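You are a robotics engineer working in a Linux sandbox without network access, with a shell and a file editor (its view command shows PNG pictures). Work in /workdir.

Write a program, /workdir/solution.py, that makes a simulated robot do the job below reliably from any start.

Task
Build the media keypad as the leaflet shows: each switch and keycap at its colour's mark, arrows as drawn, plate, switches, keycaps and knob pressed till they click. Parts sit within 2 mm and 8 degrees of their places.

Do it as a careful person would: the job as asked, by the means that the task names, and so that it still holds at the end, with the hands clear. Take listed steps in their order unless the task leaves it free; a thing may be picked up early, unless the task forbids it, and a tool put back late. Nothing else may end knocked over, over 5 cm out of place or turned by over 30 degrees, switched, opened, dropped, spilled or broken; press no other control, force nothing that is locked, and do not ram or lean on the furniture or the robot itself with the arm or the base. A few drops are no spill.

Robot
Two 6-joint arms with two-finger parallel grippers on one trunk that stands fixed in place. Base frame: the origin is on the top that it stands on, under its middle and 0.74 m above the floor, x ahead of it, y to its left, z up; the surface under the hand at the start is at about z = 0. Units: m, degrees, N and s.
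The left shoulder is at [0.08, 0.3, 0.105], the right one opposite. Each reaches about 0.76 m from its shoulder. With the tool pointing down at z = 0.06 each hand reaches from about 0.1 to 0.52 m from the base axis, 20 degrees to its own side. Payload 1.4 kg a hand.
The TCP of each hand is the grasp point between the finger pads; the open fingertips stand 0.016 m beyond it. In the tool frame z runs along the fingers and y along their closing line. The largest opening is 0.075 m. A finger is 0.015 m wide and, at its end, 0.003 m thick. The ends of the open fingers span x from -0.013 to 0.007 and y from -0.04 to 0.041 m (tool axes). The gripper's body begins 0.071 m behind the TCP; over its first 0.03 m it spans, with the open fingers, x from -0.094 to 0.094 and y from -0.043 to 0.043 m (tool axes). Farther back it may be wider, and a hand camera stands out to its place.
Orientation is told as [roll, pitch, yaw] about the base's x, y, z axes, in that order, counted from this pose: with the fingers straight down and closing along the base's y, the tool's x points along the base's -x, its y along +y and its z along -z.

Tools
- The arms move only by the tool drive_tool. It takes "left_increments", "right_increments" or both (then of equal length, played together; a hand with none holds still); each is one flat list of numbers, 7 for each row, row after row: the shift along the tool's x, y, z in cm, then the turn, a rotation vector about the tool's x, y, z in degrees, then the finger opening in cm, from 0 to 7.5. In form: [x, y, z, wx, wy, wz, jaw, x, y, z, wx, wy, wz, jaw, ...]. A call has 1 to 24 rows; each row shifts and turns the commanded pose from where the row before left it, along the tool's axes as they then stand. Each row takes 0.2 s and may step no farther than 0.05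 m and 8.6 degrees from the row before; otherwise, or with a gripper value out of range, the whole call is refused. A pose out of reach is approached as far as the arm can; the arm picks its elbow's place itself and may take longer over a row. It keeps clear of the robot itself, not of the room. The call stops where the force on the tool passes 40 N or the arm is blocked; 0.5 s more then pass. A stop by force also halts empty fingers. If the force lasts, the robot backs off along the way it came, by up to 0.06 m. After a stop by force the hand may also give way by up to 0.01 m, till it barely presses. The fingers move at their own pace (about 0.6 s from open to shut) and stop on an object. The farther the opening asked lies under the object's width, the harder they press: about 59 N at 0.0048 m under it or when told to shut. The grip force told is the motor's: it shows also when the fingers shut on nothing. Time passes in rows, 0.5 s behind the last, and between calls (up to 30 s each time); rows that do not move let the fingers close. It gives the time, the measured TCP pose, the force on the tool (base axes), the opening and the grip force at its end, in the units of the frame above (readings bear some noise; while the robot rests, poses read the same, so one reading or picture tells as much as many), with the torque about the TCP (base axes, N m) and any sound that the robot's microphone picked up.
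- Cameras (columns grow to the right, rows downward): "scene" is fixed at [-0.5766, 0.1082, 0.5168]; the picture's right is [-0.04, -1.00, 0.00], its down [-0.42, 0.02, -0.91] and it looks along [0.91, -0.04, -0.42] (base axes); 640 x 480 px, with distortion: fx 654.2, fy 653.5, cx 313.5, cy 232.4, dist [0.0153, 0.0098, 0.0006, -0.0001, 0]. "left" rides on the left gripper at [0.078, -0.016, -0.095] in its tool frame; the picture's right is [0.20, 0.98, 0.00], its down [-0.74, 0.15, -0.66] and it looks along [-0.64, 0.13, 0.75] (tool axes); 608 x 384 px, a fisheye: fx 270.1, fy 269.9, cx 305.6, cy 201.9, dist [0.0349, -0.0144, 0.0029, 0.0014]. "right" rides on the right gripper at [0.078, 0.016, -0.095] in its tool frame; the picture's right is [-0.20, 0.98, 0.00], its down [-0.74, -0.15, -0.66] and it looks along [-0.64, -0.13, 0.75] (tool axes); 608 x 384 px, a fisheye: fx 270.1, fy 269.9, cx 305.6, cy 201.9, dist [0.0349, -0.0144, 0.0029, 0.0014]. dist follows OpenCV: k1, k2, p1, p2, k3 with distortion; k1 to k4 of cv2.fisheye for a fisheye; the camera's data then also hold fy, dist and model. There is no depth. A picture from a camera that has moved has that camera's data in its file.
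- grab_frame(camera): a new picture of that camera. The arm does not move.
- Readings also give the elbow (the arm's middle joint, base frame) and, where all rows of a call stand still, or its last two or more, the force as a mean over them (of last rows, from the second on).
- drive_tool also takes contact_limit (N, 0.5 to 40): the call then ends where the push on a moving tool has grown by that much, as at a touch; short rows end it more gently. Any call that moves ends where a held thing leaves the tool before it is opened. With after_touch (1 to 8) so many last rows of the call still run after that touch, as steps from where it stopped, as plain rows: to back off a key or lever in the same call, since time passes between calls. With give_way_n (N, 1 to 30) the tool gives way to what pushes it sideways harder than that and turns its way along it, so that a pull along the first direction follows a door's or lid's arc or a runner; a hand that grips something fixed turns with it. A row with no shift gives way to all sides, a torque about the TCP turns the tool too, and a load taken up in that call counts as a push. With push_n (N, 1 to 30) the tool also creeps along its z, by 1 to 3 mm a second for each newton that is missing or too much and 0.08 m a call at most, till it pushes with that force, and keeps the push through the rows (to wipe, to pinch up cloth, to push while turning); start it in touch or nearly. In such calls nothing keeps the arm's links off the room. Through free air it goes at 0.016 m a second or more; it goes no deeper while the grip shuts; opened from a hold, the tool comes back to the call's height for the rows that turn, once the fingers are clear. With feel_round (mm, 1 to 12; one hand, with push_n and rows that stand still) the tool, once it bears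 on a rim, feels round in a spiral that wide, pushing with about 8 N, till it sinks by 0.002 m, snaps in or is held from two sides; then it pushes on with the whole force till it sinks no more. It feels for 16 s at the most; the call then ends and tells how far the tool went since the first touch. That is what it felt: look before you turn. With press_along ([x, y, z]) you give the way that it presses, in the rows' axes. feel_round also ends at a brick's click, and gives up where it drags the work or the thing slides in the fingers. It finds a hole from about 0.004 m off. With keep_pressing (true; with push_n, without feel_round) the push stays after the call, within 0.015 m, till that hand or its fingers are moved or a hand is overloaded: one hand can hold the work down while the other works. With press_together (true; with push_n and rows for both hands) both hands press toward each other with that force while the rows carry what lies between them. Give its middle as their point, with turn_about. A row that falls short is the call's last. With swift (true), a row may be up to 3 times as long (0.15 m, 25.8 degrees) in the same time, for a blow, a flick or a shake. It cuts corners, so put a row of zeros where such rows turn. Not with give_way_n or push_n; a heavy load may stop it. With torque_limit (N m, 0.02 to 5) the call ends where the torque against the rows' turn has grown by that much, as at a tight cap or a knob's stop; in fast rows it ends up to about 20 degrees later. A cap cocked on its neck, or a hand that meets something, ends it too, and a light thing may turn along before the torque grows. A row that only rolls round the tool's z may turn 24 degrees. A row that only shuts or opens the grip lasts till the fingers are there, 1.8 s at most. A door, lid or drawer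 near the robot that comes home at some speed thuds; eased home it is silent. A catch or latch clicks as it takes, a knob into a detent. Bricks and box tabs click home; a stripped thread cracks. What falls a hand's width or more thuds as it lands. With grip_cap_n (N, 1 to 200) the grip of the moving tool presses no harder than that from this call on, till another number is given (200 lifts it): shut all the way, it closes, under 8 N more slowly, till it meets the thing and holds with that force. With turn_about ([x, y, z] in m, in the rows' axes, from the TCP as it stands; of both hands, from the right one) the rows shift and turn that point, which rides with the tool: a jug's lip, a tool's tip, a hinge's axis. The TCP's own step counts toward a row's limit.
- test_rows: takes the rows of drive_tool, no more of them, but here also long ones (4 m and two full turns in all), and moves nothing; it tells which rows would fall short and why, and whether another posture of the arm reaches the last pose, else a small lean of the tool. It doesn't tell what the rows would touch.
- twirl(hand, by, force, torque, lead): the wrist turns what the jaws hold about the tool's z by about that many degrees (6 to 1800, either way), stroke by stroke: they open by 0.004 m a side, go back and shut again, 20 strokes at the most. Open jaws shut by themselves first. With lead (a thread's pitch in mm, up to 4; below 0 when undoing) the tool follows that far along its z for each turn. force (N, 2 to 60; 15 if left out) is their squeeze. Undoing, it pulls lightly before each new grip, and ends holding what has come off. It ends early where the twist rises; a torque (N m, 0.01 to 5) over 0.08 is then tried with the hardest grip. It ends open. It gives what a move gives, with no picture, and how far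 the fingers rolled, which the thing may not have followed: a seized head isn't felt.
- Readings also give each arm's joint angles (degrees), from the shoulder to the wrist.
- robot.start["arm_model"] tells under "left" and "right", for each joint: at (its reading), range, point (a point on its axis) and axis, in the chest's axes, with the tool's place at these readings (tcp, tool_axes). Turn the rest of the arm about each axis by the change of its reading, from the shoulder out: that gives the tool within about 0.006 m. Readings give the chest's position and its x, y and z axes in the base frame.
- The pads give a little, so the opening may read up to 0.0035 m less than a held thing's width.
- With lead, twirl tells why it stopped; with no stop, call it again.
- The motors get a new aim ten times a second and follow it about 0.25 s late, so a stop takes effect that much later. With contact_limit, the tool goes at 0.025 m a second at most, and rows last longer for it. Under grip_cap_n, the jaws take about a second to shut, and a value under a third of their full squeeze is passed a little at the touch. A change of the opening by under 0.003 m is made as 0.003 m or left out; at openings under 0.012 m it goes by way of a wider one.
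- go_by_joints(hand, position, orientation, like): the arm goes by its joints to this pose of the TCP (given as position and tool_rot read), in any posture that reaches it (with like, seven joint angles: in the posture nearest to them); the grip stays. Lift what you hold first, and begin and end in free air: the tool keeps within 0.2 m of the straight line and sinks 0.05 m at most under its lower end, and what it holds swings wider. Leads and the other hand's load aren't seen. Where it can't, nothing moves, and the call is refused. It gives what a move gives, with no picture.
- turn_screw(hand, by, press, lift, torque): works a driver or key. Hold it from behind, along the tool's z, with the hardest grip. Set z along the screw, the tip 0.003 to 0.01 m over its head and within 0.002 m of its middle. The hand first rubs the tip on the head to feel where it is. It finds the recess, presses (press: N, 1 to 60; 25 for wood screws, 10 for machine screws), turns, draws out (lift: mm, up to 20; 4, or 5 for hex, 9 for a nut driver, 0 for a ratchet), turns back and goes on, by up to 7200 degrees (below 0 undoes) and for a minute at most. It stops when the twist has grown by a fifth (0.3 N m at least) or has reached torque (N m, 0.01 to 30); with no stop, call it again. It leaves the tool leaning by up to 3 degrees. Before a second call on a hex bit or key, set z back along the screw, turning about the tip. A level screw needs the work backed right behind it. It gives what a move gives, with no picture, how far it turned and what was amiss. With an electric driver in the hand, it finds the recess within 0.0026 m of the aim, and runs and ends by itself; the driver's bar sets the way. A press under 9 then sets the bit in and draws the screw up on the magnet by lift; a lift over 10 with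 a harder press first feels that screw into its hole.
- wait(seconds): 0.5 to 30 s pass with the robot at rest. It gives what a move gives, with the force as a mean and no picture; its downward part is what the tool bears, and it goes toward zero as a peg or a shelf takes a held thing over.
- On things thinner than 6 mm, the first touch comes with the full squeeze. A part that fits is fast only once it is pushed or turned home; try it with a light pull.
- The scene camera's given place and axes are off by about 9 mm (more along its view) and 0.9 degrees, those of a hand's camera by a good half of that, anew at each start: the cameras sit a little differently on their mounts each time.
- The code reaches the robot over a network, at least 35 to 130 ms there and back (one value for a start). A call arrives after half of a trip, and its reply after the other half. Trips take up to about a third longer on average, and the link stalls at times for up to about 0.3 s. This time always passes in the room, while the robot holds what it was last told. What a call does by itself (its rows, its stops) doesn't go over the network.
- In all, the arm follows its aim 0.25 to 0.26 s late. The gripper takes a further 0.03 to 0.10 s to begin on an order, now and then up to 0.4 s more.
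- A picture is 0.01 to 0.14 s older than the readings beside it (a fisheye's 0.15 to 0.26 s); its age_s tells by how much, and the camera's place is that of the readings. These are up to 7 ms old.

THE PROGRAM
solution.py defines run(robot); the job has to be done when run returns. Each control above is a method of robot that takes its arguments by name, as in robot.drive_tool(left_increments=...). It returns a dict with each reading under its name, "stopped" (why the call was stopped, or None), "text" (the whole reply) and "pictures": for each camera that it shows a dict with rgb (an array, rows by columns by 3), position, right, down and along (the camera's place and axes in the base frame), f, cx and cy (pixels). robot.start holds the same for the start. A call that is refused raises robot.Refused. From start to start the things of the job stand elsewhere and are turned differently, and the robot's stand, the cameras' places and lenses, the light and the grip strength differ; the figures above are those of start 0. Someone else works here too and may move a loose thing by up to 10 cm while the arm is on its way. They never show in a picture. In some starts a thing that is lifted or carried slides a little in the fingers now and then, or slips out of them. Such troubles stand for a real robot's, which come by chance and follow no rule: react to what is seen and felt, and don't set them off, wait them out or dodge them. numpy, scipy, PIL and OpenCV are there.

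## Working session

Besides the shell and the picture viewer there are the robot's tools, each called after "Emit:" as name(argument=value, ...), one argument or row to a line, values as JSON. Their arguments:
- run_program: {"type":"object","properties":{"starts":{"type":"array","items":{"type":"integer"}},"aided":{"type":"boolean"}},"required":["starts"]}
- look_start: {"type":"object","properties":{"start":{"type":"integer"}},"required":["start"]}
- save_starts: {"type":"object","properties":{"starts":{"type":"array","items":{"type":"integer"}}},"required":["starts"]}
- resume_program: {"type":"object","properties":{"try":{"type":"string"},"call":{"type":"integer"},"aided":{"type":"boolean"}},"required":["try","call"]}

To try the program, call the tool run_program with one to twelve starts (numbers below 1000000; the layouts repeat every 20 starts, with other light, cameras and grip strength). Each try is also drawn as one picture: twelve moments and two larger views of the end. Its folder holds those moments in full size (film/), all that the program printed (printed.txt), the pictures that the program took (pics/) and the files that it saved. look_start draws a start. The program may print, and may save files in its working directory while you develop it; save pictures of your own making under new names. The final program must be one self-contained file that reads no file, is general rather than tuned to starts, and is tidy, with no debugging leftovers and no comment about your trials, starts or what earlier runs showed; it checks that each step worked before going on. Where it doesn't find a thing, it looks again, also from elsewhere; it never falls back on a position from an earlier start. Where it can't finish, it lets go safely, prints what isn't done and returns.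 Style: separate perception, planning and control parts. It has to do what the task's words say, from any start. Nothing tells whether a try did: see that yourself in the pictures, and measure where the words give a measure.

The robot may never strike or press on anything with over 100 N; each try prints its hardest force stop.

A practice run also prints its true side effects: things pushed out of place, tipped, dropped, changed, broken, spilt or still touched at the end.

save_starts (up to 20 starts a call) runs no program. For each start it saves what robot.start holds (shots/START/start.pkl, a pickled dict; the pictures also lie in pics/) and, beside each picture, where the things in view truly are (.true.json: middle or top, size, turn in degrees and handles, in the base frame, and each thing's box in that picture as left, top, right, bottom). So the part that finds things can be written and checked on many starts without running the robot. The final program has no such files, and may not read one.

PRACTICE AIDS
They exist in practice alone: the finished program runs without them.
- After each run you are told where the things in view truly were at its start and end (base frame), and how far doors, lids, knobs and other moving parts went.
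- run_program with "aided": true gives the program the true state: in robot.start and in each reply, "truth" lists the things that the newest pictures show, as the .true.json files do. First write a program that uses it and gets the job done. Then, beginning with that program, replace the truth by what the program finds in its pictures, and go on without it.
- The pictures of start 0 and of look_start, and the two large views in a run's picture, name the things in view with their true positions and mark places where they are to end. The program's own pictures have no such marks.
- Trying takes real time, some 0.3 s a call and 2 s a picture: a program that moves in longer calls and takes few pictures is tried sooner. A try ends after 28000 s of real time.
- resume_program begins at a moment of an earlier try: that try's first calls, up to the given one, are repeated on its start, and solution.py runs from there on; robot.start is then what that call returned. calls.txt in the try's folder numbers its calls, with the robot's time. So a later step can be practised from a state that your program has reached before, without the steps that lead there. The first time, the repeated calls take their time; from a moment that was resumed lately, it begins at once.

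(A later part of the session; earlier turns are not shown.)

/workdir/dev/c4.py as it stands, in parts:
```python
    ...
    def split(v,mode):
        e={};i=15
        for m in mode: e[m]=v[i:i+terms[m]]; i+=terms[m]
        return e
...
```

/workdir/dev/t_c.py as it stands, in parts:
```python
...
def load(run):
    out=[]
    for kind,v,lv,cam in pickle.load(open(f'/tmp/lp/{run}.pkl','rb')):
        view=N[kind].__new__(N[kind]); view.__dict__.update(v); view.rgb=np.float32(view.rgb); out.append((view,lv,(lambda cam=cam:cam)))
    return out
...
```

View /workdir/v/last.png

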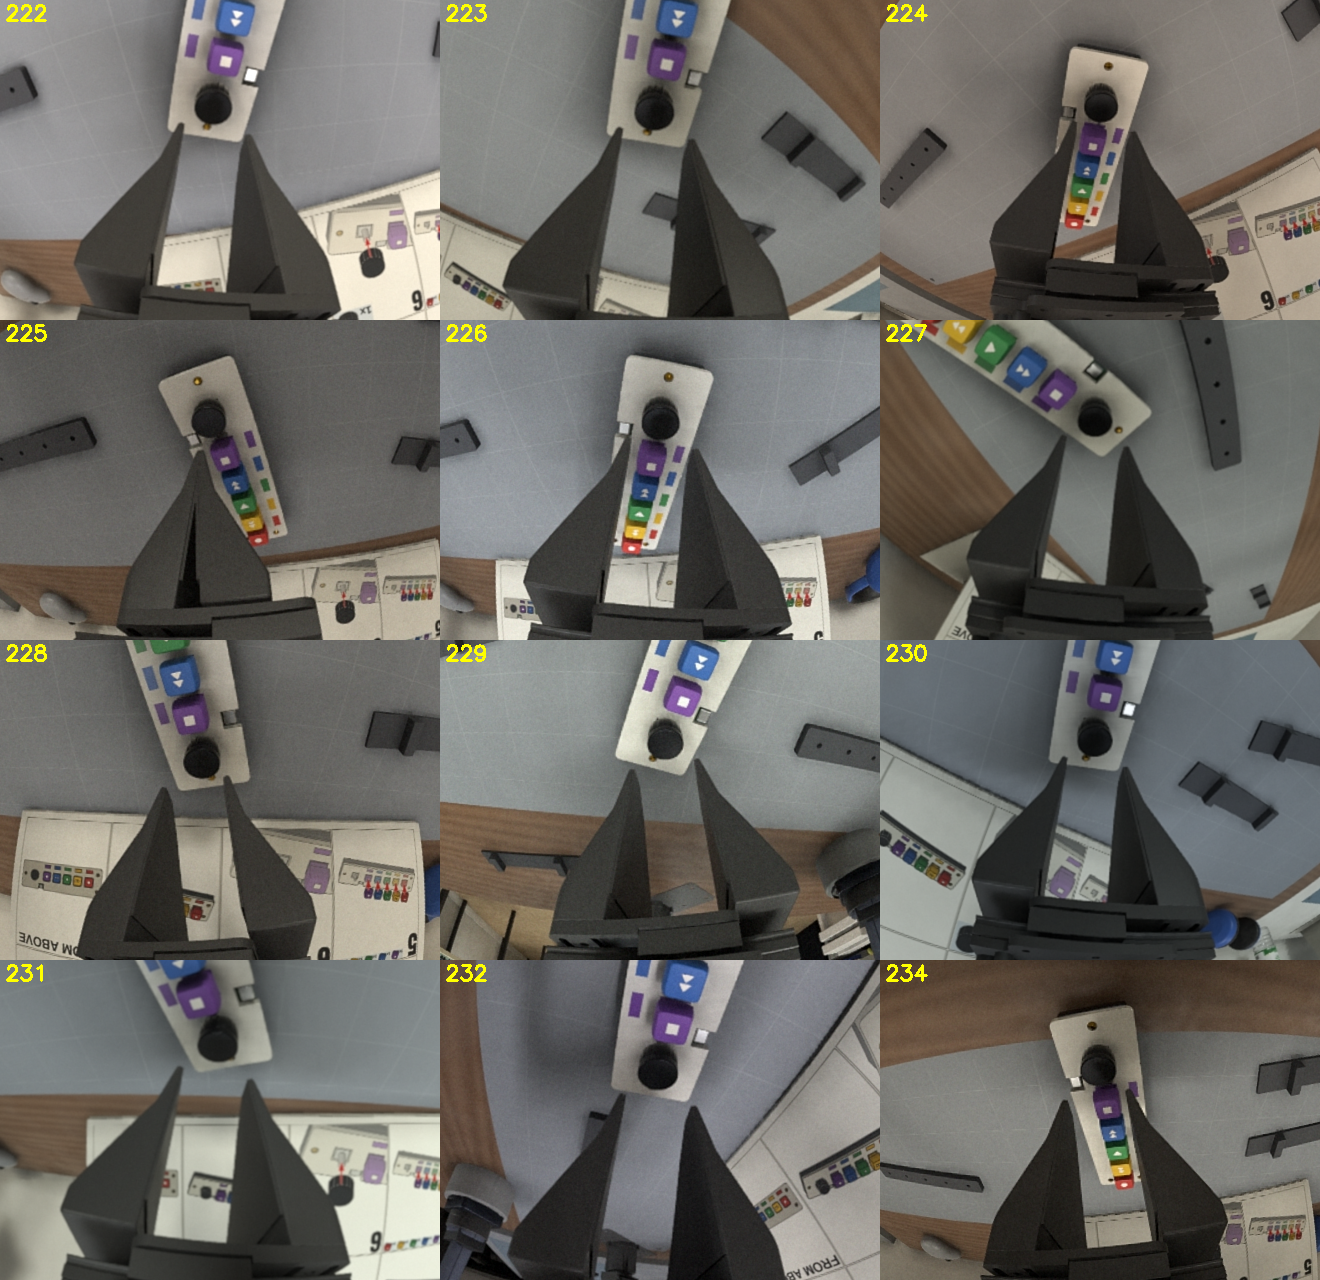

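View /workdir/runs/043_start232/film.png

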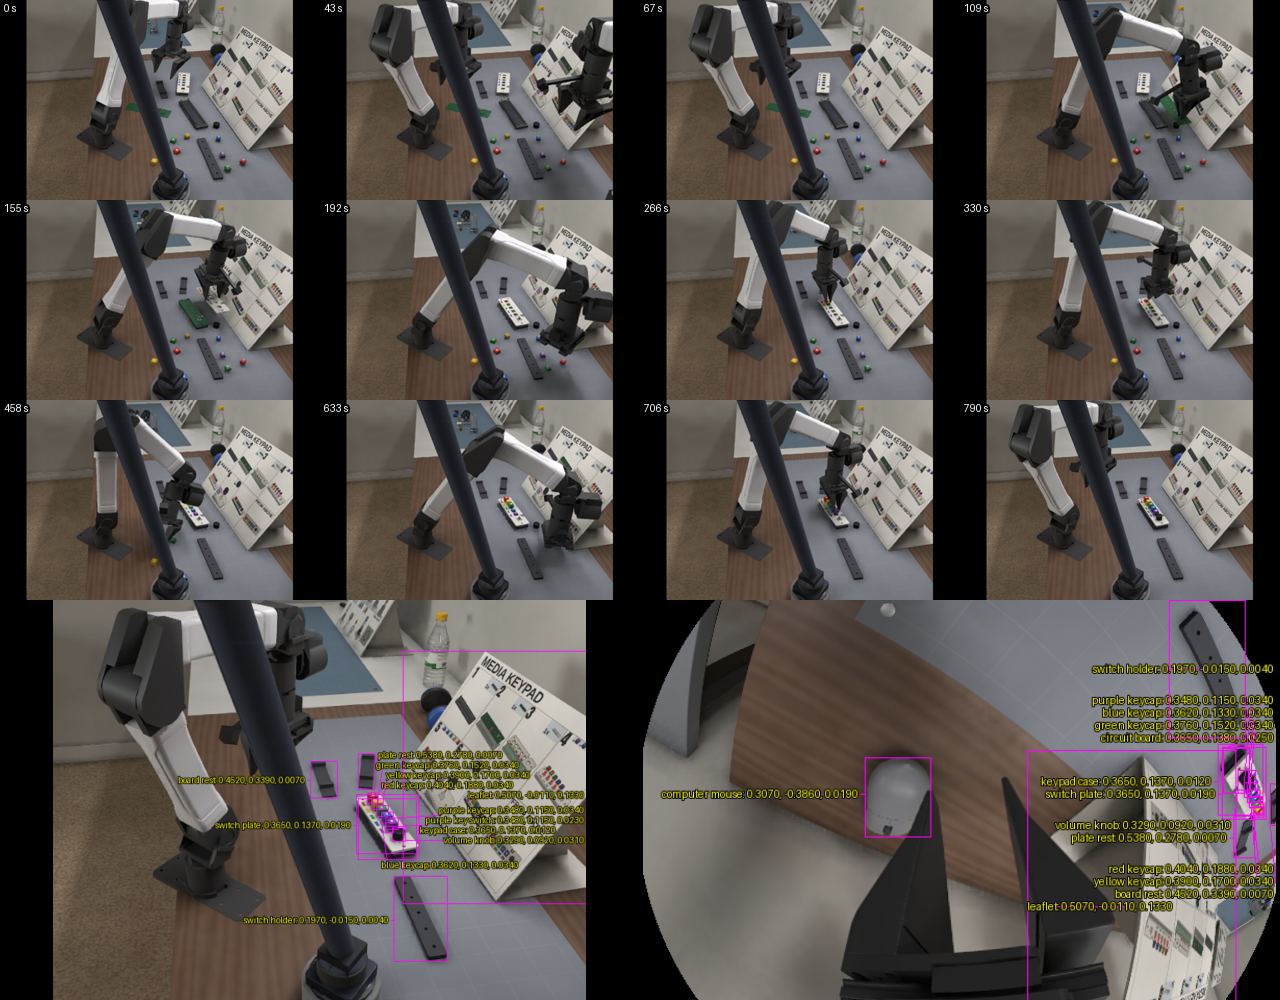

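Emit:
save_starts(
  starts=[232],
)

```text
shots/232: start.pkl, pics/000_scene.true.json, pics/000_right.true.json, pics/000_left.true.json
```

```bash
cd /workdir; cat dev/sheet.py; ls runs/043_start232/pics | grep png | wc -l; ls runs/043_start232/pics | grep png | tr '\n' ' ' | cut -c1-3500; cat runs/043_start232/printed.txt; cat dev/leaf.py | head -30
```

```text
"""sheet.py RUN cols scale name... -> v/a.png from a try's own pictures"""
import sys,glob,cv2,numpy as np
run,cols,scale=sys.argv[1],int(sys.argv[2]),float(sys.argv[3])
tiles=[]
for k in sys.argv[4:]:
    f=glob.glob(f'/workdir/runs/{run}/pics/{int(k):03d}_*.png')[0]
    im=cv2.resize(cv2.imread(f),None,fx=scale,fy=scale,interpolation=cv2.INTER_CUBIC)
    cv2.putText(im,k,(5,20),0,0.7,(0,255,255),2); tiles.append(im)
while len(tiles)%cols: tiles.append(tiles[0]*0)
cv2.imwrite('/workdir/v/a.png',np.vstack([np.hstack(tiles[i:i+cols]) for i in range(0,len(tiles),cols)]))
136
000_left.png 000_right.png 000_scene.png 012_left.png 018_left.png 023_left.png 028_right.png 034_right.png 039_right.png 044_left.png 049_left.png 055_right.png 060_right.png 068_left.png 071_left.png 074_left.png 081_left.png 086_left.png 091_left.png 095_left.png 098_left.png 105_left.png 110_left.png 116_left.png 120_left.png 123_left.png 129_left.png 133_left.png 138_left.png 141_left.png 144_left.png 165_left.png 172_left.png 175_left.png 178_left.png 186_left.png 192_left.png 195_left.png 198_left.png 201_left.png 204_left.png 220_left.png 225_left.png 228_left.png 231_left.png 236_left.png 240_left.png 243_left.png 247_left.png 263_left.png 269_left.png 273_left.png 276_left.png 287_left.png 292_left.png 295_left.png 298_left.png 310_left.png 315_left.png 318_left.png 321_left.png 329_left.png 333_left.png 336_left.png 339_left.png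 350_left.png 355_left.png 358_left.png 361_left.png 367_left.png 372_left.png 375_left.png 378_left.png 389_left.png 395_left.png 398_left.png 401_left.png 407_left.png 411_left.png 414_left.png 418_left.png 432_left.png 438_left.png 442_left.png 445_left.png 448_left.png 454_left.png 459_left.png 462_left.png 465_left.png 476_left.png 483_left.png 486_left.png 489_left.png 497_left.png 502_left.png 506_left.png 509_left.png 512_left.png 524_left.png 530_right.png 534_right.png 542_right.png 547_right.png 550_right.png 553_right.png 559_right.png 565_right.png 572_right.png 580_left.png 583_left.png 586_left.png 594_left.png 599_left.png 602_left.png 605_left.png 616_left.png 623_left.png 626_left.png 629_left.png 641_left.png 646_left.png 649_left.png 652_left.png 667_left.png 673_left.png 676_left.png 679_left.png 687_left.png 693_left.png 696_left.png 699_left.png 705_left.png 708_left.png 711_left.png 723_left.png 
Trying again: the yellow keycap does not lie as it did.
Trying again: the right arm was stopped on its way.
Trying again: the volume knob has turned in the fingers.
The keypad is built.
"""how near the hands came to the true leaflet: python leaf.py RUNGLOB"""
import sys,glob
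from lead import *
TRUE={0:(591,-59,-141),1:(536,-110,-130),2:(578,-22,-127),3:(583,-57,-132),4:(626,204,-88),5:(617,-113,-92),6:(539,-77,-134),7:(600,315,-84),8:(571,-77,-88),9:(494,-121,-131),10:(529,-1,-100),11:(630,-30,-130),12:(507,-11,-132),13:None,14:(531,134,-80),15:(582,51,-40),16:(580,-45,-146),17:(579,194,-93),18:(611,258,-90),19:(534,33,-35)}
import json
t=[t for t in (lambda d:d if isinstance(d,list) else d.get('things'))(json.load(open('/workdir/shots/13/pics/000_scene.true.json'))) if t['name']=='leaflet'][0]
TRUE[13]=(t['centre'][0]*1000,t['centre'][1]*1000,t['yaw'])
def true_frame(start):
    x,y,a=TRUE[start%20]; return shift(x,y)@turn(Z,a+90)@shift(-96)
def paths(run):
    L=pickle.load(open(f'/workdir/runs/{run}/rec.pkl','rb')); out={'left':[],'right':[]}
    cmd={s:read_pose(L[0][2],s) for s in out}
    for k,(name,kw,d) in enumerate(L[1:],1):
        if 'refused' in d: continue
        for s in out:
            if name=='go_by_joints' and kw['hand']==s: cmd[s]=tool_pose(np.array(kw['position'])*1000,kw['orientation']); out[s].append((k,cmd[s],d[s+'_grip_width']))
            elif name=='drive_tool' and s+'_increments' in kw:
                for r in np.reshape(kw[s+'_increments'],(-1,7)): cmd[s]=cmd[s]@pose(r[:3]*10,spin(r[3:6]*DEG)); out[s].append((k,cmd[s],d[s+'_grip_width']))
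                if d['stopped'] or 'out of reach' in d['text']: cmd[s]=read_pose(d,s)
    return out
if __name__=='__main__':
  for run in sorted(glob.glob('/workdir/runs/'+sys.argv[1])):
    run=run.split('/')[-1]; st=int(run.split('start')[1]); lf=Leaflet(); lf.frame=true_frame(st); txt=''
    for s,P in paths(run).items():
        ks=np.array([p[0] for p in P]); T=np.array([p[1] for p in P])
        I=lf.intrusion(apply(T,hand_probes(60))).max(1)
        per={k:I[ks==k].max() for k in set(ks)}
        worst=sorted(per,key=lambda k:-per[k])[:int(sys.argv[2]) if len(sys.argv)>2 else 3]
        txt+=' %s '%s[0]+' '.join('%d:%.0f'%(k,per[k]) for k in sorted(worst)).ljust(26)
    print(run.ljust(13),'%2d'%(st%20),txt)
```

```bash
cd /workdir; python - <<'E'
import json,glob
for f in glob.glob('shots/232/pics/*.true.json'):
    d=json.load(open(f)); d=d if isinstance(d,list) else d.get('things')
    for t in d:
        if t['name'] in('leaflet','plate rest','switch holder','board rest','keypad case'): print(f.split('/')[-1],{k:t[k] for k in t if k in('name','centre','yaw')})
E
python dev/sheet.py 043_start232 2 1.1 389 395 401 407
```

```text
000_scene.true.json {'name': 'keypad case', 'centre': [0.365, 0.137, 0.012], 'yaw': -128.0}
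000_scene.true.json {'name': 'board rest', 'centre': [0.452, 0.339, 0.007], 'yaw': -135.0}
000_scene.true.json {'name': 'plate rest', 'centre': [0.537, 0.278, 0.007], 'yaw': -152.0}
000_right.true.json {'name': 'keypad case', 'centre': [0.365, 0.137, 0.012], 'yaw': -128.0}
000_right.true.json {'name': 'board rest', 'centre': [0.452, 0.339, 0.007], 'yaw': -135.0}
000_right.true.json {'name': 'plate rest', 'centre': [0.537, 0.278, 0.007], 'yaw': -152.0}
000_left.true.json {'name': 'keypad case', 'centre': [0.365, 0.137, 0.012], 'yaw': -128.0}
000_left.true.json {'name': 'board rest', 'centre': [0.452, 0.339, 0.007], 'yaw': -135.0}
000_left.true.json {'name': 'plate rest', 'centre': [0.537, 0.278, 0.007], 'yaw': -152.0}
```

View /workdir/v/a.png

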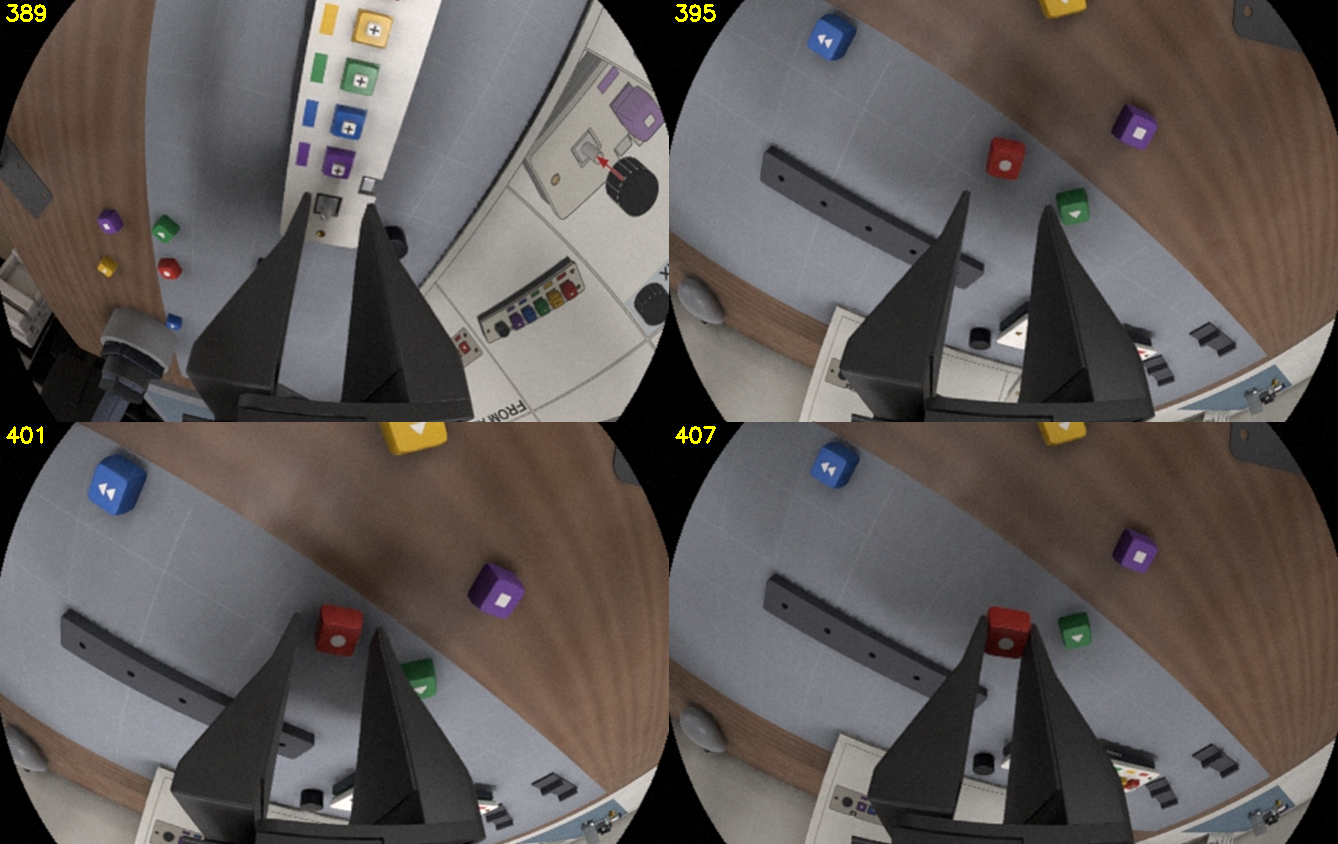

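```bash
cd /workdir; cmp solution.py runs/043_start234/solution.py && echo "identical to the file that was tried"; grep -n -E "open\(|pickle|truth|\.json|imwrite|imread|np\.load|note\(|TODO|debug" solution.py; echo "--- comments"; grep -n "#" solution.py | grep -v "=====" | cut -c1-150; echo "--- prints"; grep -n "print(" solution.py | cut -c1-150; tail -12 solution.py
```

```text
identical to the file that was tried
--- comments
18:# Geometry
196:# The parts and the robot, as known beforehand
198:# The keypad's x points toward the knob and the colour marks lie at -y. Each part's origin
199:# is the middle of its lowest face when it stands as it will in the keypad.
269:# One finger in the tool's frame, with its pad at y = 0: its cross sections from tip to root.
310:    tone: str               # the colour by which it is spotted
311:    seat: tuple = ()        # its origin in the keypad
312:    turns: tuple = (0,)     # the turns about its upright at which it looks the same
313:    rests: tuple = ()       # the other ways in which it may lie, as turns about its x and y
314:    tips: tuple = ()        # the leans, told alike, from which it tips into one of these when it is let go
315:    rolls: tuple = (0,)     # the turns about its length at which it is looked for by its marks
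316:    widths: dict = None     # for each turn of the fingers about its upright, the width between them
317:    diagonal: float = 0     # its width across the corners, if it may be moved to a better place by them
318:    grip: tuple = ()        # the point that is gripped
319:    floor: float = 0        # how low the fingers may reach on it
320:    rim: float = 0          # how high over its seat it is caught when the aim is off
321:    sunk: float = 0         # how high it seems to stand at most once it has gone in
322:    force: float = 0        # the hardest push (N) to make it click; none where it only lies in place
323:    crown: tuple = ()       # the point on which a fingertip may press it home
324:    clarity: tuple = (0.6, 0.6)     # the support that it takes to recognise it, before and after it has been held
325:    gloss: float = 0.35     # how much worse its colours may match where its outline does so well
326:    matt: list = None       # its shape for a fit in the hand, without the edges that fade as they mirror the plate
327:    reversible: bool = False    # whether it looks the same upside down
447:# Perception: pictures and the fitting of shapes to them
672:# Perception: what is believed about the arms and the parts
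860:        self.votes = np.zeros(4)    # for the quarter turns at which its arrow may point
861:        self.lenience = 0.0         # how much worse than usual a picture may match it and still be taken for it
863:        self.tumbled = False        # whether it has had to be found anew after it was held
969:# Perception: spotting and recognising the parts
973:NEAR = 235.0    # how close a small part has to be to be recognised
974:PLAY = np.array([0.8, 0.8, 0, 0, 0, 0.5 * DEG])    # how far the board and the plate can lie off on the pins
997:    ray: np.ndarray     # toward its middle, in the room's axes
999:    backdrop: float     # the height of the known things behind it
1528:# Planning
1532:SPARE = 14.0        # by how much the fingers open wider than what they are to take
1533:STOPOVER = 18.0     # the cost of setting a part down and taking it anew
1535:BERTH = 25.0        # the extra room round the pole where a place is free to choose
1612:    seat: np.ndarray    # the part's pose in the keypad; none where it is only set down on the way
1855:# Control
1865:    FINE = (1, 3, 4, 5)     # the shoulder and the wrist, which suffice for the last millimetres
1873:        self.clicks = 0     # how many it has heard, less the pops of parts that came loose again
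2008:# The job
2034:        self.excused = 0    # the missing clicks that pressing again has not brought back
2037:    # ---- moving
2091:    # ---- looking
2136:    # ---- taking and setting down
2197:    # ---- mounting
--- prints
2312:                print(f"A part has come loose, so the {top.name} is pressed again.")
2364:                print(f"Trying again: {hitch}.")
2397:        print(f"Not finished: {'; '.join(undone)}." if undone else "The keypad is built.")
        print(f"Not finished: {'; '.join(undone)}." if undone else "The keypad is built.")


def run(robot):
    job = Job(robot)
    try:
        job.build()
    except (Impasse, ValueError) as trouble:
        job.flaws.append(str(trouble))
    finally:
        job.withdraw()
        job.report()
```

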